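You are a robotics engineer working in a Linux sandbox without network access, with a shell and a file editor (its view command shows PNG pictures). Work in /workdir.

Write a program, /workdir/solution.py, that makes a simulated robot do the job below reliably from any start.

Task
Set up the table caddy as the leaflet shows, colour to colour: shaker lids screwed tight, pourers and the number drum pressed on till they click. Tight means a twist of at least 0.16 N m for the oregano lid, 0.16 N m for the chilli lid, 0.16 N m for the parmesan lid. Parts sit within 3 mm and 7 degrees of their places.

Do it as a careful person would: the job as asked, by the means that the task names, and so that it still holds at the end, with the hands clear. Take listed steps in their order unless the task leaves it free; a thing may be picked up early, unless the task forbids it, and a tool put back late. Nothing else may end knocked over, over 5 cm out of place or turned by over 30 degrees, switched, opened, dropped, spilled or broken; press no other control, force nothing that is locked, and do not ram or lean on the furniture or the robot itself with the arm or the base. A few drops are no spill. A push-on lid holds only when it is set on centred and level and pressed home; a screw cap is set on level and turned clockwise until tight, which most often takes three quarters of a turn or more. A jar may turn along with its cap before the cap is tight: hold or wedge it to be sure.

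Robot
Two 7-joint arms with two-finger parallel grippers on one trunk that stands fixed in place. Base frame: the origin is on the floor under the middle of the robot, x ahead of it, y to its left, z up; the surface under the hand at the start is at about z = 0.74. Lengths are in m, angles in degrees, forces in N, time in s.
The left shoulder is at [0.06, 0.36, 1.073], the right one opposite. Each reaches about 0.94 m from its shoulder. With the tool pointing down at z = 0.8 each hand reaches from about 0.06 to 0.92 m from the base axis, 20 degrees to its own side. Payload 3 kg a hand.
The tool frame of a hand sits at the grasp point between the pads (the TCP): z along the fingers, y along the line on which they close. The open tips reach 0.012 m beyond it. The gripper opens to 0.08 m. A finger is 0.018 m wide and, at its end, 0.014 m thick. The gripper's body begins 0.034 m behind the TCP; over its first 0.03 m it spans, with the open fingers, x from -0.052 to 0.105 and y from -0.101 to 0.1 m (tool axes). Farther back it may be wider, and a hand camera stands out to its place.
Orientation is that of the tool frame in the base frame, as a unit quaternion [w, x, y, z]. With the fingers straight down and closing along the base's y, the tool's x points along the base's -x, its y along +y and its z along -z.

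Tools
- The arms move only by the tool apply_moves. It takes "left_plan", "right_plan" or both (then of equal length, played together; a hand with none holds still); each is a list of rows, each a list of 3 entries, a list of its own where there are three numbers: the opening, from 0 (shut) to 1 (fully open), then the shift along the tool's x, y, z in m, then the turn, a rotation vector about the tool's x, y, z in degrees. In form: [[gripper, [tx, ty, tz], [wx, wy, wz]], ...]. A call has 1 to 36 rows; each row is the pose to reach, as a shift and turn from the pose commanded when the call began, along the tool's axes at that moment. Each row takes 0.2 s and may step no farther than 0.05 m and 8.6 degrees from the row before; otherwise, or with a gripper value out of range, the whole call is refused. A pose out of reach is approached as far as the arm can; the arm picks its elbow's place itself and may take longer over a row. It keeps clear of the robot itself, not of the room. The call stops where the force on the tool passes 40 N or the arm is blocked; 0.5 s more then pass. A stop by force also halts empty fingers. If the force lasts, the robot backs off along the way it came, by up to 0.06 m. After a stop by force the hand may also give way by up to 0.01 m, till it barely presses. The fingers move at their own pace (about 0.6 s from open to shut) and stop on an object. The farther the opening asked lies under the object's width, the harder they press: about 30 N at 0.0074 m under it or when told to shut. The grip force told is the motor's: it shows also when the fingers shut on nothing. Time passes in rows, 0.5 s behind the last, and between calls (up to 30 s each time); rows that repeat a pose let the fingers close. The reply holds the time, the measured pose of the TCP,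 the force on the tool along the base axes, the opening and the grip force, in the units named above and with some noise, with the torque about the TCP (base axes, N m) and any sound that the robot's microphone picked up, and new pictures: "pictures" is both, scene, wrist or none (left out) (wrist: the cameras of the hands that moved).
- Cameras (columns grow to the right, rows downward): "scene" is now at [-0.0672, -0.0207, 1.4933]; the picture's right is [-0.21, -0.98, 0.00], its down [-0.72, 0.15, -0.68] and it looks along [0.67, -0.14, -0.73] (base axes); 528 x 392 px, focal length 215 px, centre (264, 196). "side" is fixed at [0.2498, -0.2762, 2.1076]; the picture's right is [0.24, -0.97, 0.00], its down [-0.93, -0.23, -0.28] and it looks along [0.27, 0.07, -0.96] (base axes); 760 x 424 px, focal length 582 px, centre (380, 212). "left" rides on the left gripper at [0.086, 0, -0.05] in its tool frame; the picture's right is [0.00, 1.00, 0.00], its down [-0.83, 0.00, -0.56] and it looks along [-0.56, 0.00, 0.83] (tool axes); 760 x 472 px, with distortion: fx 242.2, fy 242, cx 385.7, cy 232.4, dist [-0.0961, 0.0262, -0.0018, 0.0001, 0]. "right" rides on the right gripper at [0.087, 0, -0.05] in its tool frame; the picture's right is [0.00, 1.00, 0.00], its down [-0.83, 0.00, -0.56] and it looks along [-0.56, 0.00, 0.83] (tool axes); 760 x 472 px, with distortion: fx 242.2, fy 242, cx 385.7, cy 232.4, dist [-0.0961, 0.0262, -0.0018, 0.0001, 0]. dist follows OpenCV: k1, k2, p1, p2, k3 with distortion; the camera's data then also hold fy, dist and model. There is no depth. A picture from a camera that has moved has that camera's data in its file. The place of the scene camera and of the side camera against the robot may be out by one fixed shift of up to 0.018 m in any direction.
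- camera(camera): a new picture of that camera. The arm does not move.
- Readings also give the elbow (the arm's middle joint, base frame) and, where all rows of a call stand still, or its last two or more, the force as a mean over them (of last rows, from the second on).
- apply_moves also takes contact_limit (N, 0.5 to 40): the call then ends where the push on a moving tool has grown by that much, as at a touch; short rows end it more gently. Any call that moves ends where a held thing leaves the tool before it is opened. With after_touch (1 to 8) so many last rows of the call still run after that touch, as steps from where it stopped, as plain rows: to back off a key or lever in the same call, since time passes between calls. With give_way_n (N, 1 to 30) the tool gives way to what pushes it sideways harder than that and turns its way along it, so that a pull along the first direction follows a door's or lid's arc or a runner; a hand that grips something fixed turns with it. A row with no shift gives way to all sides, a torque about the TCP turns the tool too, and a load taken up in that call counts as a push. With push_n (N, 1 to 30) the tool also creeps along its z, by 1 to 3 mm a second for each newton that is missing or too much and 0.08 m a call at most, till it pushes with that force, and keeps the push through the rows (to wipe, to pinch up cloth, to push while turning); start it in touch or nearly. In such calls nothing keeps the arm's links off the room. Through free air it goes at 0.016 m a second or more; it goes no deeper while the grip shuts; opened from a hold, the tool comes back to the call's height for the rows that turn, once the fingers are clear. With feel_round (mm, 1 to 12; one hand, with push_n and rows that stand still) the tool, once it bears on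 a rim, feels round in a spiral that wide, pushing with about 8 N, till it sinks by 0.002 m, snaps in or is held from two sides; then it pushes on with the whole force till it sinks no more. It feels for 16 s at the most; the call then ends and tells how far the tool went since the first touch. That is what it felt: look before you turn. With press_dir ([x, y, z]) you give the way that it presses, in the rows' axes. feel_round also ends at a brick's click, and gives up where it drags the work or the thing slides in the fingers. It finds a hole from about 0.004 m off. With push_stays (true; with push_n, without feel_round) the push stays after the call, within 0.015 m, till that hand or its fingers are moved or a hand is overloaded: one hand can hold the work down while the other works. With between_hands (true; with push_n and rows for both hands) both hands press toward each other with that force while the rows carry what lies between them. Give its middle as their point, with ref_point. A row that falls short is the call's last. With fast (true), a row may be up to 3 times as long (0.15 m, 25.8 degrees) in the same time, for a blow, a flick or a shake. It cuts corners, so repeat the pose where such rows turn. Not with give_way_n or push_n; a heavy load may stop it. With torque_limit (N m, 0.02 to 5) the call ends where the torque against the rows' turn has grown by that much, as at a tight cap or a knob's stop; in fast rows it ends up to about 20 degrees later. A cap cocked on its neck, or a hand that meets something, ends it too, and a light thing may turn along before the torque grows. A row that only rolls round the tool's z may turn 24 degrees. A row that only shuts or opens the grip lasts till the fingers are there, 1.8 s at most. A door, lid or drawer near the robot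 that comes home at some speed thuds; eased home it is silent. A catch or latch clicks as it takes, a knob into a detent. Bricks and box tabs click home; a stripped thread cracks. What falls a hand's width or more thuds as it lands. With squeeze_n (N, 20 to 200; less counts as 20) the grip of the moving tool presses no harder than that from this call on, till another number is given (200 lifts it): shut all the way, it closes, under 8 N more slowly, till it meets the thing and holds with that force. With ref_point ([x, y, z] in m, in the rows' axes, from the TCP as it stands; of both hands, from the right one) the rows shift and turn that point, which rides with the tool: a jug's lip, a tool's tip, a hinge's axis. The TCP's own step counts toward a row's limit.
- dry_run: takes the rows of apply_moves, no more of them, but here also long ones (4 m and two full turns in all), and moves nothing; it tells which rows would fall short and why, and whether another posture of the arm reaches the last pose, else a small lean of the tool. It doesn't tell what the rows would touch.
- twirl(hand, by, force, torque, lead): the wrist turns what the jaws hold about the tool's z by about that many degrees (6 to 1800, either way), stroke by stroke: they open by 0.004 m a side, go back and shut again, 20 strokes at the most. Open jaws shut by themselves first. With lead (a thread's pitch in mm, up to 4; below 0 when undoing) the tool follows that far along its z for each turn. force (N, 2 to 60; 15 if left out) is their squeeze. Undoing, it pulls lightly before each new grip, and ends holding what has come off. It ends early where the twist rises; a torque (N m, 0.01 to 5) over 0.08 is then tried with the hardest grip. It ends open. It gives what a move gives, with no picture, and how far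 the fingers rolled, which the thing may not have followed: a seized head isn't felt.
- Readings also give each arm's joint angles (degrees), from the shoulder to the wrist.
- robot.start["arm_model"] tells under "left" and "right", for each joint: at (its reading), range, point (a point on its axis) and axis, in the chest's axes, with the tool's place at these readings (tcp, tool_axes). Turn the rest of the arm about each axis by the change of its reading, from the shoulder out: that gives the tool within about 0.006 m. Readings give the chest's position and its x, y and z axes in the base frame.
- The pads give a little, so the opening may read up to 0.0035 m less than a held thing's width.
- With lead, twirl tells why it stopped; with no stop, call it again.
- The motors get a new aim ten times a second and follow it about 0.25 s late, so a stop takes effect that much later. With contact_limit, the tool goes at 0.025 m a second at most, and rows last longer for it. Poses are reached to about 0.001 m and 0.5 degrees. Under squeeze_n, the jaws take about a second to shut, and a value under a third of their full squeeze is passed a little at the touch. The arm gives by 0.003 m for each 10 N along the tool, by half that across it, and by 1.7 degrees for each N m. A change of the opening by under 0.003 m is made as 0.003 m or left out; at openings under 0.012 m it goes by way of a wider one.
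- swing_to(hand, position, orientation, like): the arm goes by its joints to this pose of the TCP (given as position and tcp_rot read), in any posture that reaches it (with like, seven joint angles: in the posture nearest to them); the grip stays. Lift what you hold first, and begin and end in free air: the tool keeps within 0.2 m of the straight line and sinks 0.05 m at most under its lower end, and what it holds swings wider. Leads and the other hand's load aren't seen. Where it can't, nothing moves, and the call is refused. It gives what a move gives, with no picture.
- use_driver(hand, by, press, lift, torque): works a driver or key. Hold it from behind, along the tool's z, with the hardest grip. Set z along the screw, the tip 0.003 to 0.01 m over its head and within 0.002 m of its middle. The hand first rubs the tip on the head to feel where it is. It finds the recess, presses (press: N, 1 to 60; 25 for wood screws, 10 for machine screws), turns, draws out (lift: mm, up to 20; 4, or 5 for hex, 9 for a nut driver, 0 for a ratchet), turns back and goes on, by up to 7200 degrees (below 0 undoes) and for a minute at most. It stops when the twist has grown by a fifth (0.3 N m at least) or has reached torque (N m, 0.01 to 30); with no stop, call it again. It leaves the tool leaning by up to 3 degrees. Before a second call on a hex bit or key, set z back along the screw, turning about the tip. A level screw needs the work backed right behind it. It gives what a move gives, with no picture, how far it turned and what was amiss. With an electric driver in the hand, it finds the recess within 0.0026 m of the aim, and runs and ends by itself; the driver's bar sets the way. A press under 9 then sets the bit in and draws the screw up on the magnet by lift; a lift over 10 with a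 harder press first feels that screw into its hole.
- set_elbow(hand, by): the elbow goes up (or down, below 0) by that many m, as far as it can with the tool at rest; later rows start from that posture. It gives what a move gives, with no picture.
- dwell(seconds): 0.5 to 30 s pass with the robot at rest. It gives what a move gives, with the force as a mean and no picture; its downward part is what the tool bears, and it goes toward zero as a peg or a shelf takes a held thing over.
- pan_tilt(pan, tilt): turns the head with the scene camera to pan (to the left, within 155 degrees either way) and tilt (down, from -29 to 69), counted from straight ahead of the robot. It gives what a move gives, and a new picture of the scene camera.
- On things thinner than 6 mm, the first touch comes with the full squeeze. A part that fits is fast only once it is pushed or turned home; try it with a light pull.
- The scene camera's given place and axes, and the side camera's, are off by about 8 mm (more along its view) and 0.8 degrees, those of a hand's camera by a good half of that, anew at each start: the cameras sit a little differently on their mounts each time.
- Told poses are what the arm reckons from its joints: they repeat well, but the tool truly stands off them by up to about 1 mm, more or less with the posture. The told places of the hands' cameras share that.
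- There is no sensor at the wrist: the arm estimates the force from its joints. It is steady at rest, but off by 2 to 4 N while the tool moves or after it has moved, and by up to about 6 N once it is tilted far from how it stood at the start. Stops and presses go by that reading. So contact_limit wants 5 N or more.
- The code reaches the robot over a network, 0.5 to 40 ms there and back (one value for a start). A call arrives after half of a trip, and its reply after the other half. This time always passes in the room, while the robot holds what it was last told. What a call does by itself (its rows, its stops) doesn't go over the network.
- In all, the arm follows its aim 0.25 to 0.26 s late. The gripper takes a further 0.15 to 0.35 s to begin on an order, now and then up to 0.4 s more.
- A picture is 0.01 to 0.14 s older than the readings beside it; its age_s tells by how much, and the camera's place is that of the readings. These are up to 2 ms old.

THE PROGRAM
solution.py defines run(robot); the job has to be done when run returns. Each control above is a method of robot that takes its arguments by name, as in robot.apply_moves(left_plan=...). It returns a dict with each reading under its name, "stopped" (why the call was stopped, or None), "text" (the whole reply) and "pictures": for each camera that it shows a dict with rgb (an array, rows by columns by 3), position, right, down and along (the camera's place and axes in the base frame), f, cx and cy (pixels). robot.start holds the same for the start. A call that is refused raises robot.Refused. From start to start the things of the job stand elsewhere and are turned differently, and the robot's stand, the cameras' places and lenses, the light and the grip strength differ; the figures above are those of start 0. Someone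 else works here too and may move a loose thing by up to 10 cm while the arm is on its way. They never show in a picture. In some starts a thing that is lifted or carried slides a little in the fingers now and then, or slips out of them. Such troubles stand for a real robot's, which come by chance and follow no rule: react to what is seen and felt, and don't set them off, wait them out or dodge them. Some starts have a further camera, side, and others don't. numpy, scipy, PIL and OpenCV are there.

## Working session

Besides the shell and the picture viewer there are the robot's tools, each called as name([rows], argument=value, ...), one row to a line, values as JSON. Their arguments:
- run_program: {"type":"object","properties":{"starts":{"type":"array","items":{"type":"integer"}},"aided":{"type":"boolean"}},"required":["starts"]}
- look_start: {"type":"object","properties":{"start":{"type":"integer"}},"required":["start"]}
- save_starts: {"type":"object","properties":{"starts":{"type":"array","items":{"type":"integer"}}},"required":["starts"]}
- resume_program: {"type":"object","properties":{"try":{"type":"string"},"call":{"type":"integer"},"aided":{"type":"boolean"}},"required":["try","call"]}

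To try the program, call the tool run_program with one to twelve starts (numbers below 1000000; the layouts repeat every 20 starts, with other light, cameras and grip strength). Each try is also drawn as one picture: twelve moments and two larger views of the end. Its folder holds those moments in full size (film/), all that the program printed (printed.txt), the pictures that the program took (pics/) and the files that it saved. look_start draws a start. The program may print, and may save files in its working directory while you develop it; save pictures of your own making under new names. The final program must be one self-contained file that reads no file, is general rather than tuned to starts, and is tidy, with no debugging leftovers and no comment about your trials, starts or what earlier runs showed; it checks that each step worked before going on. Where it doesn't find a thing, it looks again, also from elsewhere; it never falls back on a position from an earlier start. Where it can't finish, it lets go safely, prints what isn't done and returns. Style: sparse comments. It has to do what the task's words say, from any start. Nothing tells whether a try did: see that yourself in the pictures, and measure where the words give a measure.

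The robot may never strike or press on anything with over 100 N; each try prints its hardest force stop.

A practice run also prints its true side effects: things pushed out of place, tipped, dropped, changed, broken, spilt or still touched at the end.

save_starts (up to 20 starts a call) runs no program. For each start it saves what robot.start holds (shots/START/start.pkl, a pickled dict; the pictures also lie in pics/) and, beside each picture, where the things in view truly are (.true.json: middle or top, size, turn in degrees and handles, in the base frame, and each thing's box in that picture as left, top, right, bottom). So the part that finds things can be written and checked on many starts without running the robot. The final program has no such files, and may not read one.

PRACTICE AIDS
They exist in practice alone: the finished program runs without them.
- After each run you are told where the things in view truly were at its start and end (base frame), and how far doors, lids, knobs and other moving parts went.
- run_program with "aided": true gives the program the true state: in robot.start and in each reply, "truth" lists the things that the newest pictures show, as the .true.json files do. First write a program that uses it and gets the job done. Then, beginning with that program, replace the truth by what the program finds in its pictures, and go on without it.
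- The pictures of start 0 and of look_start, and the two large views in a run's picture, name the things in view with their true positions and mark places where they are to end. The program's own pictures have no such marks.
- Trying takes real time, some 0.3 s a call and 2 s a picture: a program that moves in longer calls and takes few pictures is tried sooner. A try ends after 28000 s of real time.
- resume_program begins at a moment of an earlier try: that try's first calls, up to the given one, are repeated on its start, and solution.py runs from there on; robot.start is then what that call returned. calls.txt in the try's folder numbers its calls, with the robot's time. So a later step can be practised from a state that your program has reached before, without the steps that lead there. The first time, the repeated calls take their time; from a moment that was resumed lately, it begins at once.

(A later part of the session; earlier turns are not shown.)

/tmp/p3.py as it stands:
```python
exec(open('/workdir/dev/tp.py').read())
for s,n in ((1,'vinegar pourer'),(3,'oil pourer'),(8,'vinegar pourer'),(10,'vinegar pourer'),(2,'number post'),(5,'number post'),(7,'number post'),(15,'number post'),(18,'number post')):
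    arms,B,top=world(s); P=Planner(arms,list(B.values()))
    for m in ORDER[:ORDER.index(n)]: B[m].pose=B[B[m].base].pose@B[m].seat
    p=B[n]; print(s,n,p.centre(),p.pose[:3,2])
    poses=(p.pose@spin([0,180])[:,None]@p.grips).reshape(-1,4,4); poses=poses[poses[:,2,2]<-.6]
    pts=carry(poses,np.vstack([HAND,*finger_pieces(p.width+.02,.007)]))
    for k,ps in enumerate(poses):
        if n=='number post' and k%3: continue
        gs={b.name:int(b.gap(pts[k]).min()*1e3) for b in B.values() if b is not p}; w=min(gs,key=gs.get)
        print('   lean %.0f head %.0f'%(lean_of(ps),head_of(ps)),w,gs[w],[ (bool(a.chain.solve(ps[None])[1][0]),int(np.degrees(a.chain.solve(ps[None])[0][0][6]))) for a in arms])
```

```bash
cd /workdir && cat src/p3.py
```

```text
# ---------------------------------------------------------------- arms

HOME = np.radians([20, -10, 0, 125, 0, 65, 20])
FULL_OPENING = 0.08
GIVE = 0.00048  # how far the arm yields to each newton of a push
Station = namedtuple("Station", "pose joints")


class Trouble(Exception):
    """A step didn't work."""


def angle_about(axes, start, end):
    across = (np.cross(start, end) * axes).sum(-1)
    return np.arctan2(across, (start * end).sum(-1) - (start * axes).sum(-1) * (end * axes).sum(-1))


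def line(start, end, step=0.045, turn=8):
    """Rows that lead straight from one pose to another."""
    change = steps_of(inverse(start) @ end)
    count = int(max(1, np.ceil(max(np.linalg.norm(change[:3]) / step, np.linalg.norm(change[3:]) / turn))))
    rows = np.arange(1, count + 1)[:, None] / count * change
    return list(start @ frame(rows[:, :3], rows[:, 3:]))


class Chain:
    """The kinematics of one arm, for many postures at once; joint angles are in radians."""

    def __init__(self, start, side):
        model, chest = start["arm_model"][side], np.array(start["chest position"])
        self.zero, self.limits = np.radians(model["at"]), np.radians(model["range"])
        self.limits[3, 0] = np.radians(30)  # the elbow is straight here
        self.points, self.axes = model["point"] + chest, unit(np.array(model["axis"]))
        self.cross = np.array([np.cross(np.eye(3), axis) for axis in self.axes])
        self.tcp = frame(model["tcp"] + chest, Rotation.from_matrix(np.array(model["tool_axes"]).T).as_rotvec(degrees=True))

    def forward(self, joints):
        """The poses of the TCP, and a point on each joint's axis with its direction."""
        pose = np.tile(np.eye(4), (len(joints), 1, 1))
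        points, axes = [], []
        for point, axis, cross, angle in zip(self.points, self.axes, self.cross, (joints - self.zero).T[..., None, None]):
            points.append(pose[:, :3, :3] @ point + pose[:, :3, 3])
            axes.append(pose[:, :3, :3] @ axis)
            pose[:, :3, :3] = pose[:, :3, :3] @ (np.eye(3) + np.sin(angle) * cross + (1 - np.cos(angle)) * (cross @ cross))
            pose[:, :3, 3] = points[-1] - pose[:, :3, :3] @ point
        return pose @ self.tcp, np.stack(points, 1), np.stack(axes, 1)

    def links(self, joints):
        """Centres of balls that cover the arm from the shoulder to the flange."""
        pose, points, _ = self.forward(joints)
        stops = [points[:, 1], points[:, 3], points[:, 5], points[:, 6], pose[:, :3, 3] - 0.18 * pose[:, :3, 2]]
        return np.concatenate([np.linspace(a, b, count + 1, axis=1)[:, 1:]
                               for a, b, count in zip(stops, stops[1:], (4, 7, 2, 1))], 1)

    def guess(self, poses):
        joints = np.tile(HOME, (len(poses), 1))
        now, points, axes = self.forward(joints)
        wrist = poses[:, :3, 3] - 0.2 * poses[:, :3, 2]
        joints[:, 0] += angle_about(axes[:, 0], now[:, :3, 3] - points[:, 0], wrist - points[:, 0])
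        now, _, axes = self.forward(joints)
        middle = self.limits[6].mean()
        roll = joints[:, 6] + angle_about(axes[:, 6], now[:, :3, 1], poses[:, :3, 1])
        joints[:, 6] = middle + (roll - middle + np.pi) % (2 * np.pi) - np.pi
        return joints

    def solve(self, poses, joints=None, rounds=20):
        """The postures nearest to the given ones that reach the poses, and whether they do."""
        low, high = self.limits[:, 0] + 0.05, self.limits[:, 1] - 0.05
        joints = np.clip(self.guess(poses) if joints is None else joints, low, high)
        for _ in range(rounds):
            now, points, axes = self.forward(joints)
            twist = np.cross(now[:, :3, :3], poses[:, :3, :3], axis=1).sum(2)
            error = np.hstack([poses[:, :3, 3] - now[:, :3, 3], 0.15 * twist])
            if abs(error).max(initial=0) < 1e-4:
                break
            slopes = np.concatenate([np.cross(axes, now[:, None, :3, 3] - points), 0.3 * axes], 2)
            for _ in range(2):
                normal = np.swapaxes(slopes, 1, 2) @ slopes + 2e-4 * np.eye(6)
                change = (slopes @ np.linalg.solve(normal, error[..., None]))[..., 0]
                slopes = slopes * ~((joints <= low) & (change < 0) | (joints >= high) & (change > 0))[..., None]
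            joints = np.clip(joints + change / np.maximum(1, abs(change).max(1, keepdims=True) / 0.4), low, high)
        return joints, (abs(error).max(1) < 5e-4) & ((now[:, :3, :3] * poses[:, :3, :3]).sum((1, 2)) > 2)

    def strain(self, joints):
        """A cost that grows as joints near their limits."""
        margin = np.degrees(np.minimum(joints - self.limits[:, 0], self.limits[:, 1] - joints))
        return 2 * (ramp(margin, 30, 0) ** 2).sum(-1)


class Arm:
    """One arm, with the pose it was last sent to (aim) and the part it holds (load, at grasp in the tool frame)."""

    def __init__(self, robot, side):
        self.robot, self.side = robot, side
        self.sign = 1 if side == "left" else -1
        self.chain = Chain(robot.start, side)
        self.note(robot.start)
        self.aim, self.opening = self.pose, FULL_OPENING
        self.camera = Camera(robot.start["pictures"][side], self.pose)
        self.load = self.grasp = self.seen = self.origin = None
        rest = frame((0.3, 0.48 * self.sign, 1.12)) @ tool(0, 0)
        self.rest = Station(rest, self.chain.solve(rest[None])[0][0])

    def note(self, reply):
        w, x, y, z = reply[self.side + "_tcp_rot"]
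        self.pose = frame(reply[self.side + "_position"], Rotation.from_quat([x, y, z, w]).as_rotvec(degrees=True))
        self.joints = np.radians(reply[self.side + "_joint angles"])
        self.width = reply[self.side + "_gripper_width"]
        self.force = np.array(reply.get(self.side + "_mean force", reply[self.side + "_contact_force"]))
        self.text, self.stopped = reply.get("text", ""), reply.get("stopped")
        self.clicked = any("heard" in row and ("snap" in row or "click" in row) for row in self.text.splitlines())

    def follow(self, poses, opening=None, **options):
        """Plays the poses as rows. Tells whether it got through them."""
        self.opening = self.opening if opening is None else min(opening, FULL_OPENING)
        for first in range(0, len(poses), 36):
            batch = poses[first:first + 36]
            steps = [steps_of(inverse(self.aim) @ pose).round(6).tolist() for pose in batch]
            rows = [[self.opening / FULL_OPENING, step[:3], step[3:]] for step in steps]
            self.note(self.robot.apply_moves(**{self.side + "_plan": rows}, **options))
            if self.stopped or "out of reach" in self.text:
                self.aim = self.pose
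                return False
            self.aim = batch[-1]
        return True

    def move(self, pose, opening=None, step=0.045, hold=1, **options):
        """Moves straight to a pose in free air."""
        if not self.follow(line(self.aim, pose, step) + [pose] * hold, opening, **options):
            raise Trouble(f"the {self.side} arm was held up: {self.stopped}")
        slack = steps_of(inverse(pose) @ self.pose)
        if hold and (np.linalg.norm(slack[:3]) > 0.0012 or np.linalg.norm(slack[3:]) > 0.4):
            self.aim = self.pose

    def rise(self, height, **options):
        self.move(up(height + max(0, self.pose[2, 3] - self.aim[2, 3])) @ self.aim, **options)

    def push(self, poses, force):
        """Plays the poses while pushing down, which leaves the aim under the hand."""
        if self.follow(poses, push_n=force, press_dir=(-self.aim[2, :3]).tolist()):
            self.aim = up(self.pose[2, 3] - GIVE * self.force[2] - self.aim[2, 3]) @ self.aim

    def rub(self, start, end, force):
        """Presses the fingertips on at start, takes them to end and lifts them off. Gives the pose they got to."""
        above, near, end = up(0.012) @ start, up(0.003) @ start, up(0.003) @ end
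        self.follow(line(self.aim, above, turn=24) + [above, above, near], fast=True)
        self.push([self.aim] * 6 + line(self.aim, end, 0.002) + [end], force)
        reached = self.pose
        self.follow(line(self.aim, reached, 0.004))  # slackens the arm, so that it can't spring sideways
        self.rise(0.014)
        return reached

    def set_fingers(self, opening):
        self.follow([self.aim], opening)

    def holds_load(self):
        return self.load is not None and self.width > 0.004

    def swing(self, station, splits=3):
        """Goes by the joints to a station; a swing that is refused is tried in halves."""
        x, y, z, w = Rotation.from_matrix(station.pose[:3, :3]).as_quat()
        try:
            self.note(self.robot.swing_to(hand=self.side, position=station.pose[:3, 3].tolist(),
                                          orientation=[w, x, y, z], like=np.degrees(station.joints).tolist()))
        except self.robot.Refused as refusal:
            if not splits:
                raise Trouble(f"the {self.side} arm can't go there: {refusal}") from None
            joints = (self.joints + station.joints) / 2
            self.swing(Station(self.chain.forward(joints[None])[0][0], joints), splits - 1)
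            self.swing(station, splits - 1)
            return
        self.aim = self.pose if self.stopped else station.pose
        if self.stopped:
            raise Trouble(f"the {self.side} arm was held up: {self.stopped}")

    def look(self):
        picture = self.robot.camera(camera=self.side)["pictures"][self.side]
        return View(self.camera, picture, self.pose[:3, 3], self.width)


# ---------------------------------------------------------------- planning

Plan = namedtuple("Plan", "cost arm start end")
PICK_PLAY, RELEASE_PLAY, TIP_OPENING = 0.014, 0.005, 0.029
IN_THE_WAY, RELAY_COST = 25, 4
FLOORS = (0.17, 0.2, 0.24, 0.14, 0.29, 0.11, 0.08, 0.05)  # heights to pass over the table at, the safest first


def hand_points(opening):
    return np.vstack([HAND, *finger_pieces(opening, 0.007)]).astype(np.float32)


def blocked_by(body):
    """The cost of a pose that this body is in the way of: only a loose part can be moved aside."""
    return IN_THE_WAY if body and body.loose else np.inf


def least_cost(holds):
    return min(costs.min() for costs, _, _ in holds.values())


class Planner:
    """Chooses grips, postures and routes that keep clear of the known bodies."""

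    def __init__(self, arms, bodies):
        self.arms, self.bodies = arms, bodies
        self.mishaps = []

    def note_mishap(self):
        """Makes later plans shy of the hands' present poses."""
        self.mishaps += [(arm, arm.pose) for arm in self.arms]

    def gaps(self, points, skip=(), far=0.03):
        """For each body that comes within far of them, its distance to each set of points."""
        points = points.astype(np.float32)
        low, high = points.min((0, 1)) - far, points.max((0, 1)) + far
        gaps = {}
        for body in self.bodies.values():
            if body.pose is not None and body not in skip:
                corners = carry(body.pose, body.corners)
                least, most = corners.min(0), corners.max(0)
                if (least < high).all() and (most > low).all():
                    near = points[..., 2] < most[2] + far
                    for k in (0, 1):
                        near &= abs(points[..., k] - (least[k] + most[k]) / 2) < (most[k] - least[k]) / 2 + far
                    gap = np.full(near.shape, far, np.float32)
                    gap[near] = body.gap(points[near])
                    gaps[body] = gap.min(1)
        return gaps

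    def least_gap(self, points, skip=(), far=0.03):
        return np.min([np.full(len(points), far), *self.gaps(points, skip, far).values()], 0)

    def crowding(self, poses, opening, part):
        """A cost that grows as the hand nears things other than the part; endless where it hits a fixed one."""
        points = carry(poses.astype(np.float32), hand_points(opening))
        hand, fingers = points[:, :len(HAND)], points[:, len(HAND):]
        base = self.bodies.get(part.base) if part and part.base != "table caddy" else None
        gaps, finger_gaps = self.gaps(hand, [part]), self.gaps(fingers, [part, base])
        headroom = hand[..., 2].min(1) - TABLE
        costs = np.where((headroom < 0.003) | (fingers[..., 2].min(1) < TABLE), np.inf, 4 * ramp(headroom, 0.012, 0) ** 3)
        for body in {**gaps, **finger_gaps}:
            gap = np.minimum(gaps.get(body, 1), 1.5 * finger_gaps.get(body, 1) + 0.002)
            costs += np.where(gap > 0.002 + 0.002 * body.loose, 5 * ramp(gap, 0.02, 0) ** 3, blocked_by(body))
        return costs

    def in_the_way(self, arm, station, opening, part):
        """The loose parts that the hand or the arm would hit at a station."""
        hand = self.gaps(carry(station.pose[None], hand_points(opening)), [part])
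        links = self.arm_gaps(arm, station.joints[None], part)
        return [body for body, gap in (*hand.items(), *links.items()) if body and body.loose and gap[0] < 0.001]

    def arm_gaps(self, arm, joints, part):
        """The room that the arm's links leave to each thing, and under None to the table and the other arm."""
        links = arm.chain.links(joints)
        other = next(one for one in self.arms if one is not arm)
        theirs = np.vstack([other.chain.links(other.rest.joints[None])[0], carry(other.rest.pose, HAND[::25])])
        apart = np.linalg.norm(links[:, :, None] - theirs, axis=-1).min((1, 2)) - 0.17
        gaps = {body: gap - 0.06 for body, gap in self.gaps(links, [part], 0.12).items()}
        gaps[None] = np.min([links[..., 2].min(1) - TABLE - 0.07, 0.72 - abs(links[..., 1]).max(1), apart], 0)
        return gaps

    def postures(self, arm, poses, costs, part=None):
        """Adds the cost of reaching each pose from above to its cost, and gives the postures."""
        costs, joints = costs.copy(), np.zeros((len(poses), 7))
        for unlucky, pose in self.mishaps:
            if unlucky is arm:
                costs += 5 * ramp(np.linalg.norm((poses - pose) * (1, 1, 1, 6), axis=(1, 2)), 0.9, 0.3)
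        wrists = poses[:, :3, 3] - 0.2 * poses[:, :3, 2]
        open_ = np.isfinite(costs) & (np.linalg.norm(wrists - arm.chain.points[1], axis=1) < 0.83)
        costs[~open_] = np.inf
        if open_.any():
            joints[open_], reached = arm.chain.solve(poses[open_])
            raised, lifted = arm.chain.solve(up(0.1) @ poses[open_], joints[open_], 8)
            both = np.vstack([joints[open_], raised])
            tight = np.max([np.where(gap > 0.001, 3 * ramp(gap, 0.04, 0) ** 2, blocked_by(body))
                            for body, gap in self.arm_gaps(arm, both, part).items()], 0)
            effort = arm.chain.strain(both).reshape(2, -1).max(0) + tight.reshape(2, -1).max(0)
            costs[open_] += np.where(reached & lifted, effort, np.inf)
        return costs, joints

    def holds(self, part, pose, play, grips=None):
        """All ways to have a hand on the part at this pose: for each arm, arrays by grip and by turn of the part."""
        turns = spin(np.arange(0, 360, 360 / (part.turns or 36)))
        poses = pose @ turns @ (part.grips if grips is None else grips)[:, None]
        flat = poses.reshape(-1, 4, 4)
        level = (abs(flat[:, 2, 1]) < 0.08) & (flat[:, 2, 2] < 0.1)
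        costs = np.full(len(flat), np.inf)
        if level.any():
            costs[level] = self.crowding(flat[level], part.width + play, part)
        result = {}
        for arm in self.arms:
            cost, joints = self.postures(arm, flat, costs, part)
            result[arm] = cost.reshape(poses.shape[:2]), poses, joints.reshape(*poses.shape[:2], 7)
        return result

    def pair(self, part, starts, ends):
        """The plans that take the part from one set of holds to another with one grip, best first."""
        plans = []
        for arm, (grip, grip_cost) in product(self.arms, enumerate(part.grip_costs)):
            (cost_a, poses_a, joints_a), (cost_b, poses_b, joints_b) = ([item[grip] for item in end[arm]] for end in (starts, ends))
            travel = np.linalg.norm(joints_a[:, None] - joints_b, axis=2) + 0.3 * np.linalg.norm(joints_a - arm.joints, axis=1)[:, None]
            total = grip_cost + cost_a[:, None] + cost_b + 0.3 * travel
            i, j = np.unravel_index(total.argmin(), total.shape)
            if np.isfinite(total[i, j]):
                plans.append(Plan(total[i, j], arm, Station(poses_a[i], joints_a[i]), Station(poses_b[j], joints_b[j])))
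        return sorted(plans, key=lambda plan: plan.cost)

    def free_poses(self, part, table, tilt, shun=None):
        """Resting poses at roomy spots of the table, the handiest first."""
        lying = tilt % 180 > 0
        spots = plane(TABLE + 0.008, (0.55, 0), (0.22, 0.5))[::4, ::4].reshape(-1, 3)
        spots = spots[[inside(table, spot) > 0.03 + lying * part.height / 2 for spot in spots]]
        room = self.least_gap(spots[:, None], [part], 0.13) - (part.height * 0.6 if lying else part.radius)
        costs = np.linalg.norm(spots - part.centre(), axis=1) + np.hypot(spots[:, 0] - 0.52, spots[:, 1] / 2) - 6 * room
        costs[room < 0.025] = np.inf
        if shun is not None:
            costs[np.linalg.norm(spots[:, None, :2] - shun[:, :2], axis=2).min(1) < 0.15] = np.inf
        for _ in range(4):
            spot = spots[costs.argmin()]
            if np.isfinite(costs.min()):
                for heading in np.arange(0, 360, 45) if lying or part.turns else [0]:
                    yield frame(spot * (1, 1, 0), (0, 0, heading)) @ part.stance(tilt)
            costs[np.linalg.norm(spots - spot, axis=1) < 0.15] = np.inf

    def routable(self, part, plans):
        """The first plan along which the part can be reached and carried."""
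        for plan in plans[:12]:
            if (self.route(plan.arm, Station(plan.arm.pose, plan.arm.joints), plan.start)
                    and self.route(plan.arm, plan.start, plan.end, part, inverse(plan.start.pose) @ part.pose)):
                return plan
        return None

    def transfer(self, part, goal, table):
        """The next move of a part, and whether it ends at the goal or at a spot where it is to be gripped anew."""
        starts, ends = self.holds(part, part.pose, PICK_PLAY), self.holds(part, goal, RELEASE_PLAY)
        direct = self.routable(part, self.pair(part, starts, ends))
        floor = least_cost(starts) + least_cost(ends) + RELAY_COST
        if np.isfinite(floor) and (not direct or not part.relayed and direct.cost > floor + 2):
            relays = []
            for tilt in {0, round(tilt_of(part.pose))}:
                for pose in self.free_poses(part, table, tilt):
                    middles = self.holds(part, pose, PICK_PLAY)
                    first, second = self.pair(part, starts, middles), self.pair(part, middles, ends)
                    relays += [plan._replace(cost=plan.cost + second[0].cost + RELAY_COST) for plan in first[:2] if second]
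            relay = self.routable(part, sorted(relays, key=lambda plan: plan.cost))
            if relay and (not direct or relay.cost < direct.cost):
                return relay, False
        if not direct:
            raise Trouble("no way to take it to its place")
        return direct, True

    def aside(self, part, table, shun):
        """A move that takes a part away from the points to be shunned."""
        starts = self.holds(part, part.pose, PICK_PLAY)
        plans = [plan for pose in self.free_poses(part, table, round(tilt_of(part.pose)), shun)
                 for plan in self.pair(part, starts, self.holds(part, pose, PICK_PLAY))[:2]]
        plan = self.routable(part, sorted(plans, key=lambda plan: plan.cost))
        if not plan or plan.cost > IN_THE_WAY:
            raise Trouble(f"the {part.name} is in the way")
        return plan

    def stroke(self, lid):
        """The best clockwise stroke with both fingertips on top of the lid, as a plan, and its angle."""
        best, angle = Plan(np.inf, None, None, None), 0
        headings = np.arange(0, -360, -5)
        for lean in (-40, -30, -20, -10, 0, 10, 20, 30, 38):
            poses = up(lid.height + tip_depth(lean)) @ frame(lid.pose[:3, 3]) @ tool(headings, lean)
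            crowding = self.crowding(up(-0.004) @ poses, TIP_OPENING, lid)
            for arm in self.arms:
                costs, joints = self.postures(arm, poses, crowding)
                jumps = abs(np.roll(joints, -1, 0) - joints).max(1) > 0.35
                for first, count in product(np.flatnonzero(costs < IN_THE_WAY), range(2, 21)):
                    span = (first + np.arange(count + 1)) % len(headings)
                    cost = costs[span].max() + 80 / count + 0.5 * np.linalg.norm(joints[first] - arm.joints)
                    if cost < best.cost and not jumps[span[:-1]].any():
                        best, angle = Plan(cost, arm, *(Station(poses[k], joints[k]) for k in span[[0, -1]])), 5 * count
        return best, angle

    def rehearse(self, pose):
        """Sets the caddy up in thought at this pose, giving the scene before each step and the part of that step."""
        parts = make_parts()
        bodies = {body.name: body for body in (Caddy(parts), self.bodies["leaflet"], *parts.values())}
        bodies["table caddy"].pose = pose
        for part in map(bodies.get, ORDER):
            yield Planner(self.arms, bodies), part
            part.pose, part.placed = bodies[part.base].pose @ part.seat, True

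    def shortest_stroke(self, pose):
        """The angle of the shortest stroke that a lid would allow with the caddy at this pose."""
        return min(trial.stroke(part)[1] for trial, part in list(self.rehearse(pose)) if part.kind == "lid")

    def hemmed_in(self, pose):
        """The loose parts that the filled caddy at this pose would keep the hands from."""
        hemmed = []
        for trial, double in self.rehearse(pose):
            part = self.bodies[double.name]
            if part.pose is not None and least_cost(trial.holds(double, part.pose, PICK_PLAY)) > 10:
                if np.isfinite(least_cost(self.holds(part, part.pose, PICK_PLAY))):
                    hemmed.append(part)
        return hemmed

    def caddy_move(self):
        """A short pull at the caddy's rim that makes room for turning the lids; None if it would gain little."""
        caddy = self.bodies["table caddy"]
        now = self.shortest_stroke(caddy.pose)
        if now >= 35:
            return None
        grips = frame(RIM) @ tool(*np.array(list(product((0, 180), (-20, 0, 20)))).T)
        plans = []
        for turn in (0, -12, 12, -24, 24):
            goal = frame((-0.044, 0, 0)) @ caddy.pose @ spin(turn)
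            gain = min(self.shortest_stroke(goal), 45) - now
            ends = [pose @ grips for pose in (caddy.pose, goal)]
            for arm in self.arms if gain > 5 else []:
                (cost_a, joints_a), (cost_b, joints_b) = (
                    self.postures(arm, poses, self.crowding(poses, RIM_WIDTH + PICK_PLAY, caddy)) for poses in ends)
                costs = cost_a + cost_b + 2 * abs(joints_a - joints_b).max(1) + abs(turn) / 8 - gain
                plans += [Plan(costs[k], arm, Station(ends[0][k], joints_a[k]), Station(ends[1][k], joints_b[k]))
                          for k in np.flatnonzero(np.isfinite(costs))]
        return min(plans, key=lambda plan: plan.cost, default=None)

    def outline_of(self, arm, load, grasp):
        """Points on the hand and on what it holds, in the tool frame."""
        points = [HAND[::3], *finger_pieces(max(arm.width, load.width if load else 0), 0.012)]
        return np.vstack(points + [carry(grasp, load.skin)] if load else points)

    def passable(self, arm, start, end, load, grasp, slack):
        """Whether the swing from one posture to another keeps clear and keeps the load as upright as it is."""
        joints = np.linspace(start, end, 1 + int(np.ceil(abs(end - start).max() / 0.06)))
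        poses = arm.chain.forward(joints)[0]
        path = poses[:, :3, 3]
        if np.linalg.norm(path - np.linspace(path[0], path[-1], len(path)), axis=1).max() > 0.17:
            return False
        if path[:, 2].min() < min(path[0, 2], path[-1, 2]) - 0.04:
            return False
        if load:
            tilts = tilt_of(poses @ grasp)
            if tilts.max() > max(tilts[0], tilts[-1]) + 15:
                return False
        points = carry(poses, self.outline_of(arm, load, grasp))
        gap = min(self.least_gap(points, [load]).min(), points[..., 2].min() - TABLE)
        return gap > slack and all(room.min() >= min(room[0], 0) for room in self.arm_gaps(arm, joints, load).values())

    def bridge(self, arm, start, end, load, grasp, slack, splits):
        """Stations for the swings from one station to another, or None."""
        if self.passable(arm, start.joints, end.joints, load, grasp, slack):
            return [end]
        if not splits:
            return None
        joints = (start.joints + end.joints)[None] / 2
        pose = arm.chain.forward(joints)[0][0]
        if load and max(tilt_of(start.pose @ grasp), tilt_of(end.pose @ grasp)) < 30:
            axis = (pose @ grasp)[:3, 2]
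            pose[:3, :3] = Rotation.align_vectors([(0, 0, 1)], [axis])[0].as_matrix() @ pose[:3, :3]
        pose[:3, 3] = (start.pose[:3, 3] + end.pose[:3, 3]) / 2 + (-0.03, 0, 0.03)
        joints, reached = arm.chain.solve(pose[None], joints)
        middle = Station(pose, joints[0])
        first = reached[0] and self.bridge(arm, start, middle, load, grasp, slack, splits - 1)
        second = first and self.bridge(arm, middle, end, load, grasp, slack, splits - 1)
        return second and first + second or None

    def route(self, arm, start, end, load=None, grasp=None, above=0.06):
        """A lift straight up from start, then the stations up to one at least so far above end; or None."""
        ends = np.array([start.pose, end.pose])
        lowest = carry(ends, self.outline_of(arm, load, grasp))[..., 2].min(1) - TABLE
        for slack, splits, floor in product((0.02, 0.007), range(3), FLOORS):
            lifts = np.maximum(floor - lowest, (0, above))
            poses = up(lifts) @ ends
            joints, reached = arm.chain.solve(poses, np.array([start.joints, end.joints]))
            if reached.all() and all(self.passable(arm, one, one, load, grasp, slack) for one in joints):
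                stations = self.bridge(arm, *map(Station, poses, joints), load, grasp, slack, splits)
                if stations:
                    return lifts[0], stations
        return None
```

```bash
cd /workdir && sed -n 1,330p src/p4.py
```

```text
# ---------------------------------------------------------------- the scene

LOAD_SIGMA = (0.004, 0.0006, 0.004, 0, 5, 0)
SURE, LIKELY = 0.5, 0.36


class Scene:
    """Where everything is, kept up to date from the wrist pictures."""

    def __init__(self):
        self.parts = make_parts()
        self.caddy, self.leaflet = Caddy(self.parts), Leaflet()
        self.bodies = {body.name: body for body in (self.caddy, self.leaflet, *self.parts.values())}
        self.table = None

    def others(self, body):
        return [other for other in self.bodies.values() if other is not body and other.pose is not None]

    def seek(self, body, views, **area):
        """The score of the best resting pose of a body in the views, and that pose."""
        return max((find(body, views, self.others(body), tilt, self.table, **area) for tilt in body.tilts),
                   key=lambda item: item[0])

    def find_parts(self, views):
        """Finds the plainest parts first, since each find rules out look-alikes of the rest."""
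        scores = {}
        for least in (0.65, SURE, LIKELY):
            for part in self.parts.values():
                if part.pose is None:
                    scores[part], pose = self.seek(part, views)
                    part.pose = pose if scores[part] > least else None
        return scores

    def goal(self, part):
        return self.bodies[part.base].pose @ part.seat

    def shift(self, body, pose):
        """Moves a body along with all that sits on it."""
        for part in self.parts.values():
            if part.placed and part.base == body.name:
                self.shift(part, pose @ inverse(body.pose) @ part.pose)
        body.pose = pose

    def mask(self, body, views):
        """Hides whatever may stand in front of the body. Gives the share of it that stays in sight."""
        corners = carry(body.pose, body.key.corners())
        for view in views:
            eye = view.pose[:3, 3]
            reach = np.linalg.norm(body.centre() - eye) + body.radius
            view.hide([other for other in self.others(body)
                       if np.linalg.norm(other.centre() - eye) < reach and not (body.placed and other.name == body.base)
                       and carry(other.pose, other.corners)[:, 2].max() > corners[:, 2].min() + 0.004])
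        return max(view.lookup(corners)[2].mean() for view in views)

    def measure(self, body, views, sigma, **options):
        self.mask(body, views)
        return align(body, body.pose, views, sigma, **options)

    def calibrate(self, views):
        """Corrects the cameras' places on the hands, and the caddy's pose, so that all views of it agree."""
        self.caddy.pose = self.measure(self.caddy, views, (0.01, 0.01, 0, 0, 0, 3), reaches=(14, 10, 6, 3, 2),
                                       mount=(0.006,) * 3 + (0.6,) * 3).pose

    def confirm(self, part, views, least_sight=0.4):
        """Checks a loose part's place, and finds it nearby if it has been moved. False if it is gone."""
        if self.mask(part, views) < least_sight:
            return True
        found = Matcher(part, views, part.pose).settle(part.pose)
        for pose in [part.tipped(tilt) for tilt in part.tilts if 1 < abs(tilt - tilt_of(part.pose)) < 45]:
            other = Matcher(part, views, pose).settle(pose)
            found = other if other[0] > found[0] + 0.04 else found
        if found[0] < SURE:
            other = self.seek(part, views, centre=part.centre()[:2], reach=(0.15, 0.15))
            found = other if other[0] > max(found[0] + 0.1, LIKELY + 0.05) else found
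        if found[0] > LIKELY - 0.04:
            part.pose = found[1]
        return part.pose is found[1]

    def confirm_around(self, part, views):
        """Checks the places of the loose parts near this one."""
        for other in self.others(part):
            if other.loose and np.linalg.norm(other.centre() - part.centre()) < 0.25:
                self.confirm(other, views, 0.8)

    def shows(self, part, views):
        """Whether the views show a placed part in its place."""
        fit = self.measure(part, views, (0.002, 0.002, 0.002, 0, 0, 0), reaches=(4, 2))
        return fit.traced > 20 and max(fit.share, Matcher(part, views).rate(fit.pose[None])[0]) > 0.45

    def track_caddy(self, views):
        """Follows small moves of the caddy."""
        fit = self.measure(self.caddy, views, (0.001, 0.001, 0.0005, 0, 0, 0.3))
        if fit.traced > 40 and fit.share < 0.85:
            wide = self.measure(self.caddy, views, (0.008, 0.008, 0.0005, 0, 0, 3), reaches=(16, 10, 6, 3, 2))
            if wide.share > 0.7 and wide.close > 1.1 * fit.close + 10:
                fit = wide
        if fit.share > 0.5:
            fit.pose[2, 3] = np.clip(fit.pose[2, 3], TABLE - 0.001, TABLE + 0.001)
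            self.shift(self.caddy, fit.pose)
        elif fit.traced > 100 and fit.share < 0.35:
            raise Trouble("the caddy isn't where it was")

    def track_base(self, part, views):
        self.track_caddy(views)
        base = self.bodies[part.base]
        if base is not self.caddy:
            sigma = (0.0002, 0.0002, 0, 0.5, 0.5, 0) if base.kind == "post" else (0.0005, 0.0005, 0, 0, 0, 0)
            fit = self.measure(base, views, sigma, reaches=(4, 2))
            if fit.share > 0.4:
                base.pose = fit.pose

    def load_in_view(self, arm, view, guess, reaches):
        """Where the view shows the held part, in the tool frame."""
        arm.load.pose = view.hand @ guess
        fit = self.measure(arm.load, [view], LOAD_SIGMA, pivot=view.hand, reaches=reaches)
        return fit._replace(pose=inverse(view.hand) @ fit.pose)

    def track_load(self, arm, view):
        """Follows a slide of the held part by comparing the view with the one from when it was gripped."""
        part = arm.load
        fit = self.load_in_view(arm, view, arm.seen.pose, (3, 2))
        if fit.share < 0.8 * arm.seen.share:
            wide = self.load_in_view(arm, view, arm.seen.pose, (16, 10, 6, 3, 2))
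            if wide.share > fit.share + 0.2:
                fit = wide
        grasp = fit.pose @ inverse(arm.seen.pose) @ arm.grasp
        moved = np.linalg.norm(carry(grasp, part.corners) - carry(arm.grasp, part.corners), axis=1).max()
        if moved > 0.0015 and fit.share > 0.7 * arm.seen.share:
            arm.grasp, arm.seen = grasp, fit
        part.pose = view.hand @ arm.grasp


# ---------------------------------------------------------------- the job

THREAD_TURN, THREAD_DEPTH, LAST_STROKE = 540, 0.0045, 45
WIDE_LOOKS = (0.4, 0.3, 1.05, 0, 0), (0.58, 0.08, 1.08, 0, -10), (0.66, 0.38, 1.06, -60, 0)  # x, y, z, heading, lean
CADDY_LOOKS = (-30, -15, 0.27), (-100, -10, 0.28), (40, 0, 0.29), (-30, 15, 0.34), (-50, 45, 0.38)  # ... distance


class Outdated(Trouble):
    """Things aren't where they were when the move was planned."""


def probes(spacing):
    """Offsets on a hexagonal grid, the likeliest first; the cameras judge x less well than y."""
    grid = np.array([(i + j / 2, j * 0.866, 0) for i in range(-5, 6) for j in range(-3, 4)])
    return spacing * grid[np.argsort(np.hypot(grid[:, 0] + 0.01, 1.4 * grid[:, 1]))][:19]


class Job:
    def __init__(self, robot):
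        self.robot = robot
        self.arms = [Arm(robot, "right"), Arm(robot, "left")]
        self.scene = Scene()
        self.planner = Planner(self.arms, self.scene.bodies)
        self.done = set()

    # Getting about

    def travel(self, arm, end, above=0.06):
        """Takes the hand over the things to a pose straight above end."""
        for other in self.arms if end is not arm.rest else []:
            if other is not arm:
                self.park(other)
        route = self.planner.route(arm, Station(arm.pose, arm.joints), end, arm.load, arm.grasp, above)
        if not route:
            raise Trouble("no clear route")
        lift, stations = route
        if lift > 0.003:
            arm.rise(lift, hold=0)
        for station in stations:
            if arm.load and not arm.holds_load():
                raise Trouble("it slipped")
            arm.swing(station)

    def park(self, arm):
        if np.linalg.norm(arm.pose[:3, 3] - arm.rest.pose[:3, 3]) > 0.04:
            self.travel(arm, arm.rest, 0)

    def look_from(self, arm, poses):
        """A list with the view from the easiest of these poses; empty if none can be reached."""
        costs, joints = self.planner.postures(arm, poses, self.planner.crowding(poses, arm.opening, None))
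        for k in np.argsort(costs + 0.2 * np.linalg.norm(joints - arm.joints, axis=1))[:3]:
            station = Station(poses[k], joints[k])
            if costs[k] < IN_THE_WAY and self.planner.route(arm, Station(arm.pose, arm.joints), station, above=0):
                self.travel(arm, station, 0)
                return [arm.look()]
        return []

    def look_at(self, arm, spot, headings, lean, distance):
        focus = carry(arm.camera.mount, np.array([[0, 0, distance]]))[0]
        return self.look_from(arm, frame(spot) @ tool(headings, lean) @ frame(-focus))

    def look_down_on(self, spot, headings=np.arange(-90, 91, 30)):
        for arm in sorted(self.arms, key=lambda arm: -arm.sign * spot[1]):
            views = self.look_at(arm, spot, headings, 0, 0.33)
            if views:
                return views
        return []

    # Finding things

    def survey(self):
        """Finds the caddy, calibrates the wrist cameras on it, and then finds the parts."""
        scene, caddy, views = self.scene, self.scene.caddy, []
        self.arms[1].swing(self.arms[1].rest)
        for arm in self.arms:
            side, wide = arm.sign, []
            for x, y, z, heading, lean in WIDE_LOOKS:
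                wide += self.look_from(arm, frame([(x, y * side, z)]) @ tool(heading * side, lean))
            arm.camera.balance_on_table(wide)
            views += wide
            scene.table = table_top(views)
            if caddy.pose is None:
                self.find_caddy(views)
            self.find_leaflet(views)
            for heading, lean, distance in CADDY_LOOKS:
                views += self.look_at(arm, caddy.centre(), np.array([0, -12, 12]) + heading * side, lean, distance)
            scene.calibrate(views)
        self.find_leaflet(views)
        scene.find_parts(views)
        for part in scene.parts.values():
            if part.pose is None:
                self.hunt(part)

    def find_caddy(self, views):
        """Finds the caddy, with whatever sits in it, in these views or else in further ones."""
        scene, caddy = self.scene, self.scene.caddy
        loose = [body for body in scene.others(caddy) if not body.placed]
        for spot in ((0.6, 0, TABLE), (0.6, -0.2, TABLE), (0.6, 0.2, TABLE), None):
            pose = find(caddy, views, loose, 0, scene.table)[1]
            if pose is not None:
                last = pose if caddy.pose is None else caddy.pose
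                caddy.pose = last
                scene.shift(caddy, pose)
                fit = scene.measure(caddy, views, (0.01, 0.01, 0, 0, 0, 3), reaches=(14, 10, 6, 3))
                scene.shift(caddy, fit.pose if fit.share > 0.3 else last)
                if fit.share > 0.3:
                    return
            if spot:
                views = views + self.look_from(self.arms[0], frame([np.add(spot, (0, 0, 0.33))]) @ tool(0, -10))
        raise Trouble("the caddy can't be found")

    def check_caddy(self):
        """Looks at the caddy from above and makes sure of its place."""
        views = self.look_down_on(self.scene.caddy.centre())
        try:
            self.scene.track_caddy(views)
        except Trouble:
            self.find_caddy(views)
            self.scene.track_caddy(self.look_down_on(self.scene.caddy.centre()))
        return views

    def find_leaflet(self, views):
        leaflet, caddy = self.scene.leaflet, self.scene.caddy
        for view in views:
            view.hide([caddy])
        behind = frame(caddy.pose[:3, 3] + (0.33, 0, 0), (0, 0, -90))
        leaflet.pose = Matcher(leaflet, views, leaflet.stance(0)).search(behind, (0.1, 0.1), 12, rounds=7)

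    def hunt(self, part, least=LIKELY):
        """Looks for a part, upright or fallen, from one place after another, beginning where it last was."""
        spots = [(x, y, TABLE) for x in (0.42, 0.68) for y in (-0.42, -0.15, 0.1, 0.35)]
        if part.pose is not None:
            last = np.r_[part.centre()[:2], TABLE]
            spots = [last, last] + sorted(spots, key=lambda spot: np.linalg.norm(spot - last))
        part.pose, part.tilts, views, best = None, {*part.tilts, 0, 90}, [], (least, None)
        for spot, headings in zip(spots, cycle(((-30, 0, 30), (-90, -60, 60, 90)))):
            views = views[-2:] + self.look_down_on(spot + RANDOM.uniform(-0.03, 0.03, 3) * (1, 1, 0), headings)
            if len(views) > 1:
                best = max(best, self.scene.seek(part, views), key=lambda item: item[0])
            if best[1] is not None and best[0] > SURE:
                break
        part.pose = best[1]

    def review(self, part, views):
        """Tells whether a placed part is in its place. One that isn't seen there is looked for on the table."""
        if not self.scene.shows(part, views) and not self.scene.shows(part, self.look_down_on(part.centre())):
            place = part.pose
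            self.hunt(part, SURE)
            if part.pose is None:
                part.pose = place
            else:
                part.placed = part.tight = False
                self.done.discard(part.name)
        return part.placed

    # Handling

    def pick(self, part, plan):
        arm, scene = plan.arm, self.scene
        planned, grip = part.pose, inverse(part.pose) @ plan.start.pose
        lying = tilt_of(planned) > 45
        opening = part.width + PICK_PLAY
        clear = carry(planned, part.corners)[:, 2].max() + 0.02 - plan.start.pose[2, 3]
        self.travel(arm, plan.start, clear + 0.05)
        views = []
        for low in (False, True):
            if low:
                arm.set_fingers(opening)
                arm.move(up(clear) @ part.pose @ grip)
            views.append(arm.look())
            if not scene.confirm(part, views[-1:]) and not part.faint:
                self.hunt(part)
                part.faint = part.pose is not None and np.linalg.norm((part.pose - planned)[:3, 3]) < 0.01
                raise Outdated()
            scene.confirm_around(part, views[-1:])
            moved = np.linalg.norm(carry(part.pose, part.corners) - carry(planned, part.corners), axis=1).max()
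            if moved > 0.03 or abs(tilt_of(part.pose) - tilt_of(planned)) > 5:
                raise Outdated()
            if self.planner.in_the_way(arm, plan.start._replace(pose=part.pose @ grip), opening, part):
                raise Outdated()
        sigma = (0.002, 0.002, 0.0005, 0, 0, 2 * (lying or part.turns > 0))
        fit = scene.measure(part, views, sigma, pivot=frame(part.centre()), reaches=(4, 2))
        part.pose = fit.pose if fit.share > 0.35 else part.pose
        part.pose = up(planned[2, 3] - part.pose[2, 3]) @ part.pose
        target = part.pose @ grip
        if np.linalg.norm((target - arm.aim)[:2, 3]) > 0.003:
            arm.move(up(clear) @ target, hold=0)
        arm.move(target, step=0.005, contact_limit=12)
        arm.set_fingers(0)
        arm.move(arm.aim)
        if abs(arm.width - part.width) > 0.005:
            arm.set_fingers(opening)
            part.faint = False
            raise Trouble("the fingers didn't close on it")
        arm.origin = plan.start._replace(pose=target), part.pose
        self.take_over(arm, part, grip)
```

```bash
cd /workdir && sed -n 331,640p src/p4.py; cat dev/build.py; cat dev/sum.py; cat /tmp/ed.py
```

```text
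    def take_over(self, arm, part, grip):
        """Works out how the part sits between the fingers that have just closed on it."""
        view = arm.look()
        held = inverse(view.hand) @ part.pose
        held[:3] = Rotation.align_vectors([(0, 1, 0)], [held[:3, :3] @ grip[:3, 1]])[0].as_matrix() @ held[:3]
        held[1, 3] -= (held @ grip)[1, 3]
        part.pose = view.hand @ held
        fit = self.scene.measure(part, [view], (0.0005, 0.0005, 0.0003, 0, 0, 0), reaches=(4, 2))
        arm.load, arm.grasp = part, inverse(view.hand) @ fit.pose
        arm.seen = self.scene.load_in_view(arm, view, arm.grasp, (3, 2))
        arm.seen = self.scene.load_in_view(arm, view, arm.seen.pose, (3, 2))

    def check_load(self, arm):
        """Makes sure that the part is still held, and gives the view that shows how."""
        if abs(arm.width - arm.load.width) > 0.008:
            raise Trouble("it slipped")
        view = arm.look()
        self.scene.track_load(arm, view)
        return view

    def hand_for(self, arm, pose, near):
        """The hand's pose that brings the held part to pose, turned about its axis to come closest to near."""
        wish = inverse(pose) @ near @ arm.grasp
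        angle = np.degrees(np.arctan2(wish[1, 0] - wish[0, 1], wish[0, 0] + wish[1, 1]))
        if arm.load.turns:
            angle = round(angle * arm.load.turns / 360) * 360 / arm.load.turns
        return pose @ spin(angle) @ inverse(arm.grasp)

    def lower(self, arm, target):
        """Goes down toward target, and a little past it, till it touches. Gives the hand's height over target."""
        goal = up(-0.01) @ target
        arm.follow(line(arm.aim, goal, 0.003) + [goal], contact_limit=7)
        height = arm.pose[2, 3] - target[2, 3]
        arm.aim = up(height) @ target
        return height

    def release(self, arm, play):
        part = arm.load
        part.pose = arm.pose @ arm.grasp
        arm.load = arm.grasp = None
        arm.set_fingers(part.width + play)
        return max(0, carry(part.pose, part.corners)[:, 2].max() - arm.pose[2, 3]) + 0.025

    def set_down(self, arm, station, pose):
        """Puts the held part on the table."""
        part = arm.load
        self.travel(arm, station)
        if not arm.holds_load():
            raise Trouble("it slipped")
        self.scene.track_load(arm, arm.look())
        target = self.hand_for(arm, pose, station.pose)
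        arm.move(up(0.012) @ target, hold=0)
        self.lower(arm, target)
        clear = self.release(arm, PICK_PLAY)
        part.pose = pose
        part.tilts = {*part.tilts, round(tilt_of(pose))}
        arm.rise(clear)

    def seat(self, plan):
        """Puts the held part into or onto its base, trying neighbouring spots where it lands on the rim."""
        arm, part, scene = plan.arm, plan.arm.load, self.scene
        self.travel(arm, plan.end, part.entry + 0.05)
        views = [self.check_load(arm)]
        scene.track_caddy(views)
        arm.move(up(part.entry + 0.012) @ self.hand_for(arm, scene.goal(part), plan.end.pose))
        for offset in probes(0.001 if part.kind == "post" else 0.0014):
            scene.track_base(part, views + [self.check_load(arm)])
            views = []
            target = self.hand_for(arm, scene.goal(part), plan.end.pose)
            across = target[:3, 1] * (1, 1, 0)
            target = frame(offset[0] * np.cross((0, 0, 1), across) + offset[1] * across) @ target
            arm.move(up(part.entry + 0.004) @ target, hold=0)
            height = self.lower(arm, target)
            if not -0.006 < height < part.entry + 0.006:
                raise Trouble(f"the {part.base} isn't where it was")
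            if height < 0.75 * part.entry and self.press_home(arm, target):
                break
            arm.move(up(part.entry + 0.01) @ target)
        else:
            raise Trouble("it won't go in")
        clear = self.release(arm, RELEASE_PLAY)
        part.pose, part.placed = scene.goal(part), True
        arm.rise(clear)
        if not self.review(part, [arm.look()]):
            raise Trouble("it didn't stay in its place")

    def press_home(self, arm, target):
        """Pushes a part that has entered its place the rest of the way. Tells whether it got there."""
        if arm.load.kind in ("pourer", "drum"):
            for force in (26, 30):
                if not arm.clicked:
                    arm.push([arm.aim] * 8, force)
            return arm.clicked
        if arm.pose[2, 3] - target[2, 3] > 0.003:
            arm.push([arm.aim] * 6, 12)
        return arm.pose[2, 3] - target[2, 3] < 0.45 * arm.load.entry

    def reach_lid(self, lid):
        """Takes a hand over the lid. Gives it, the end of its stroke as seen from the lid, and the stroke's angle."""
        plan, angle = self.planner.stroke(lid)
        if not angle:
            raise Trouble("no room to turn it")
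        self.travel(plan.arm, plan.start, 0.05)
        plan.arm.set_fingers(TIP_OPENING)
        return plan.arm, frame(-lid.pose[:3, 3]) @ plan.end.pose, angle

    def screw(self, lid):
        """Turns the lid with the fingertips on its top; their push keeps the shaker from turning along."""
        arm, offset, widest = self.reach_lid(lid)
        views = [arm.look()]
        self.scene.track_caddy(views)
        fit = self.scene.measure(lid, views, (0.002, 0.002, 0, 0, 0, 0))
        axis = frame((fit.pose if fit.share > 0.35 else lid.pose)[:3, 3])
        end, turns, depths, stalled = axis @ offset, [0], [0], False
        arm.move(up(0.012) @ axis @ spin(widest) @ offset, hold=0)
        while not stalled and len(turns) < 3 * THREAD_TURN / min(widest, LAST_STROKE):
            start = axis @ spin(widest if turns[-1] + widest < THREAD_TURN + 20 else min(widest, LAST_STROKE)) @ offset
            reached = arm.rub(start, end, 30)
            turns.append(turns[-1] + np.linalg.norm(steps_of(inverse(start) @ reached)[3:]))
            depths.append(end[2, 3] - reached[2, 3])
            stalled = turns[-1] > THREAD_TURN + 80 and depths[-1] - np.interp(turns[-1] - 120, turns, depths) < 0.00045
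        arm.rise(0.03)
        if not stalled or abs(max(depths) - THREAD_DEPTH) > 0.0018:
            raise Trouble("it didn't screw down")
        lid.pose, lid.tight = up(-THREAD_DEPTH) @ lid.pose, True

    def straighten(self, lid):
        """Makes sure that the shaker stands upright; one that leans is drawn back by its lid."""
        for _ in range(4):
            views = self.check_caddy()
            lid.pose = up(-THREAD_DEPTH) @ self.scene.goal(lid)
            fit = self.scene.measure(lid, views, (0.006, 0.006, 0, 0, 0, 0), reaches=(10, 6, 3, 2))
            if fit.share < 0.35 or np.linalg.norm((fit.pose - lid.pose)[:2, 3]) < 0.004:
                return
            arm, offset, angle = self.reach_lid(lid)
            start, end = (frame(pose[:3, 3] + (0, 0, 0.005)) @ spin(angle) @ offset for pose in (fit.pose, lid.pose))
            arm.move(up(0.012) @ start, hold=0)
            arm.rub(start, end, 12)
            arm.rise(0.03)
        raise Trouble("the shaker stands askew")

    # The steps of the job

    def clear_away(self, part, shun):
        plan = self.planner.aside(part, self.scene.table, shun)
        rest = plan.end.pose @ inverse(plan.start.pose) @ part.pose
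        self.pick(part, plan)
        self.set_down(plan.arm, plan.end, rest)
        raise Outdated()

    def make_room(self, caddy):
        """Moves parts that would get hemmed in, and draws the caddy nearer if its far side lacks room."""
        planner = self.planner
        plan = planner.caddy_move()
        goal, blockers = caddy.pose, []
        if plan:
            goal = plan.end.pose @ inverse(plan.start.pose) @ caddy.pose
            swept = planner.gaps(carry(np.array(line(caddy.pose, goal, 0.01)), caddy.key.skin()), [caddy])
            blockers = [body for body, gap in swept.items() if gap.min() < 0.006 and body.loose]
            for station in (plan.start, plan.end):
                blockers += planner.in_the_way(plan.arm, station, RIM_WIDTH + PICK_PLAY, caddy)
        for blocker in blockers or planner.hemmed_in(goal):
            self.clear_away(blocker, carry(goal, caddy.key.skin()))
        if plan:
            self.draw_caddy(plan, goal)

    def draw_caddy(self, plan, goal):
        arm, caddy, opening = plan.arm, self.scene.caddy, RIM_WIDTH + PICK_PLAY
        grip = inverse(caddy.pose) @ plan.start.pose
        self.travel(arm, plan.start, 0.08)
        arm.set_fingers(opening)
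        self.scene.track_caddy([arm.look()])
        arm.move(up(0.02) @ caddy.pose @ grip, hold=0)
        arm.move(caddy.pose @ grip, step=0.005, contact_limit=12)
        arm.set_fingers(0)
        arm.follow(line(arm.aim, plan.end.pose, 0.005, 3))
        caddy.pose = goal
        arm.set_fingers(opening)
        arm.rise(0.06)
        self.check_caddy()

    def install(self, part):
        """Takes the part to its place, by way of the table if it has to be gripped anew."""
        scene = self.scene
        if not part.placed:
            if part.pose is None:
                self.hunt(part)
            if part.pose is None:
                raise Trouble("it can't be found")
            plan, final = self.planner.transfer(part, scene.goal(part), scene.table)
            for station, play in ((plan.start, PICK_PLAY), (plan.end, RELEASE_PLAY)):
                for blocker in self.planner.in_the_way(plan.arm, station, part.width + play, part):
                    wrist = plan.arm.chain.links(station.joints[None])[0, -5:]
                    self.clear_away(blocker, np.vstack([station.pose[:3, 3], wrist]))
            rest = plan.end.pose @ inverse(plan.start.pose) @ part.pose
            self.pick(part, plan)
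            if not final:
                self.set_down(plan.arm, plan.end, rest)
                part.relayed = True
                raise Outdated()
            self.seat(plan)
        if part.kind == "lid":
            if not part.tight:
                self.screw(part)
            self.straighten(part)
        self.done.add(part.name)

    def inspect(self, caddy):
        """Looks over all that has been placed."""
        views = self.check_caddy()
        for arm in self.arms:
            views += self.look_at(arm, caddy.centre() + (0, 0, 0.05), -arm.sign * np.array([45, 60, 75]), 10, 0.35)
        for part in self.scene.parts.values():
            if part.placed:
                self.review(part, views)

    def let_go(self, arm):
        """Puts what a hand holds back where it came from, or else straight down."""
        try:
            if arm.holds_load():
                self.set_down(arm, *arm.origin)
        except Trouble:
            if arm.holds_load():
                drop = carry(arm.pose @ arm.grasp, arm.load.corners)[:, 2].min() - TABLE
                self.lower(arm, up(-drop) @ arm.aim)
                arm.rise(self.release(arm, PICK_PLAY))

    def recover(self, body):
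        """Frees the hands, and looks for the caddy, for the body and for whatever they have lost."""
        doubtful = {body} if body.loose else set()
        for arm in self.arms:
            self.let_go(arm)
            if arm.load:
                doubtful.add(arm.load)
                self.release(arm, PICK_PLAY)
        views = self.check_caddy()
        if body.placed:
            self.review(body, views)
        for part in doubtful:
            self.hunt(part)

    def attempt(self, step, body):
        """Runs a step till it works, or has failed four times."""
        failures, failed = 0, any(arm.load for arm in self.arms)
        for _ in range(14):
            try:
                if failed:
                    self.recover(body)
                    failed = False
                if failures < 4:
                    step(body)
                return
            except Outdated:
                pass
            except Exception as trouble:
                print(f"{body.name}: {trouble}")
                self.planner.note_mishap()
                failures, failed = failures + 1, True
        print(f"{body.name}: things keep turning up elsewhere")

    def run(self):
        self.survey()
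        self.attempt(self.make_room, self.scene.caddy)
        for _ in range(2):
            for part in map(self.scene.parts.get, ORDER):
                if part.name not in self.done and part.base in (self.scene.caddy.name, *self.done):
                    self.attempt(self.install, part)
            self.attempt(self.inspect, self.scene.caddy)
            if len(self.done) == len(ORDER):
                return

    def finish(self):
        for step, arm in product((self.let_go, self.park), self.arms):
            try:
                step(arm)
            except Exception as trouble:
                print(f"{arm.side} arm: {trouble}")


def run(robot):
    job = Job(robot)
    try:
        job.run()
    except Exception as trouble:
        print(f"Stopped: {trouble}")
    job.finish()
    missing = [name for name in ORDER if name not in job.done]
    print("Not done: " + ", ".join(missing) if missing else "The caddy is set up.")
import sys
src=''.join(open(f'/workdir/src/p{i}.py').read() for i in (1,2,3,4))
if len(sys.argv)>1 and sys.argv[1]=='final': open('/workdir/solution.py','w').write(src)
else:
    resume=sys.argv[2] if len(sys.argv)>2 and sys.argv[2]!='-' else None
    extra=sys.argv[3] if len(sys.argv)>3 else ''
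    open('/workdir/solution.py','w').write(src+open('/workdir/dev/harness.py').read()+f'\nRESUME = {resume!r}\n'+extra+'\n')
import sys,glob,re
for f in sorted(x for p in sys.argv[1:] for x in glob.glob(f'/workdir/runs/{p}*/dev.txt')):
    print('##',f.split('/')[-2]); cur=''; probes={}; conf=[]
    for l in open(f):
        l=l.rstrip()
        if '=====' in l: cur=l.split('===== ')[1]
        if 'lower h=' in l: probes[cur]=probes.get(cur,0)+1
        m=re.search(r'confirm (.*) True (\d\.\d+)/(\d\.\d+) moved (\d+)',l)
        if m and int(m[4])<6:
            if float(m[2])<.45: conf.append(m[1]+' '+m[2])
            continue
        if re.search(r'TRACEBACK|UNSEEN|PRINT|RECOVER|HUNT|hunted|confirm.*(False|moved \d\d|moved [6-9])|REFUSED|aside|drawn|cpu|heard: (?!snap)|left the tool|passed its limit|blocked|short',l) and 'is set up' not in l: print('  ',l[:200])
    print('   probes',{k:v for k,v in probes.items() if v>1},'low',conf)
def sub(f,a,b,n=1):
    f=f'/workdir/src/{f}.py' if '/' not in f else f
    s=open(f).read(); assert s.count(a)>=1,(f,a); assert n is None or s.count(a)==n,(f,a,s.count(a)); open(f,'w').write(s.replace(a,b))
```

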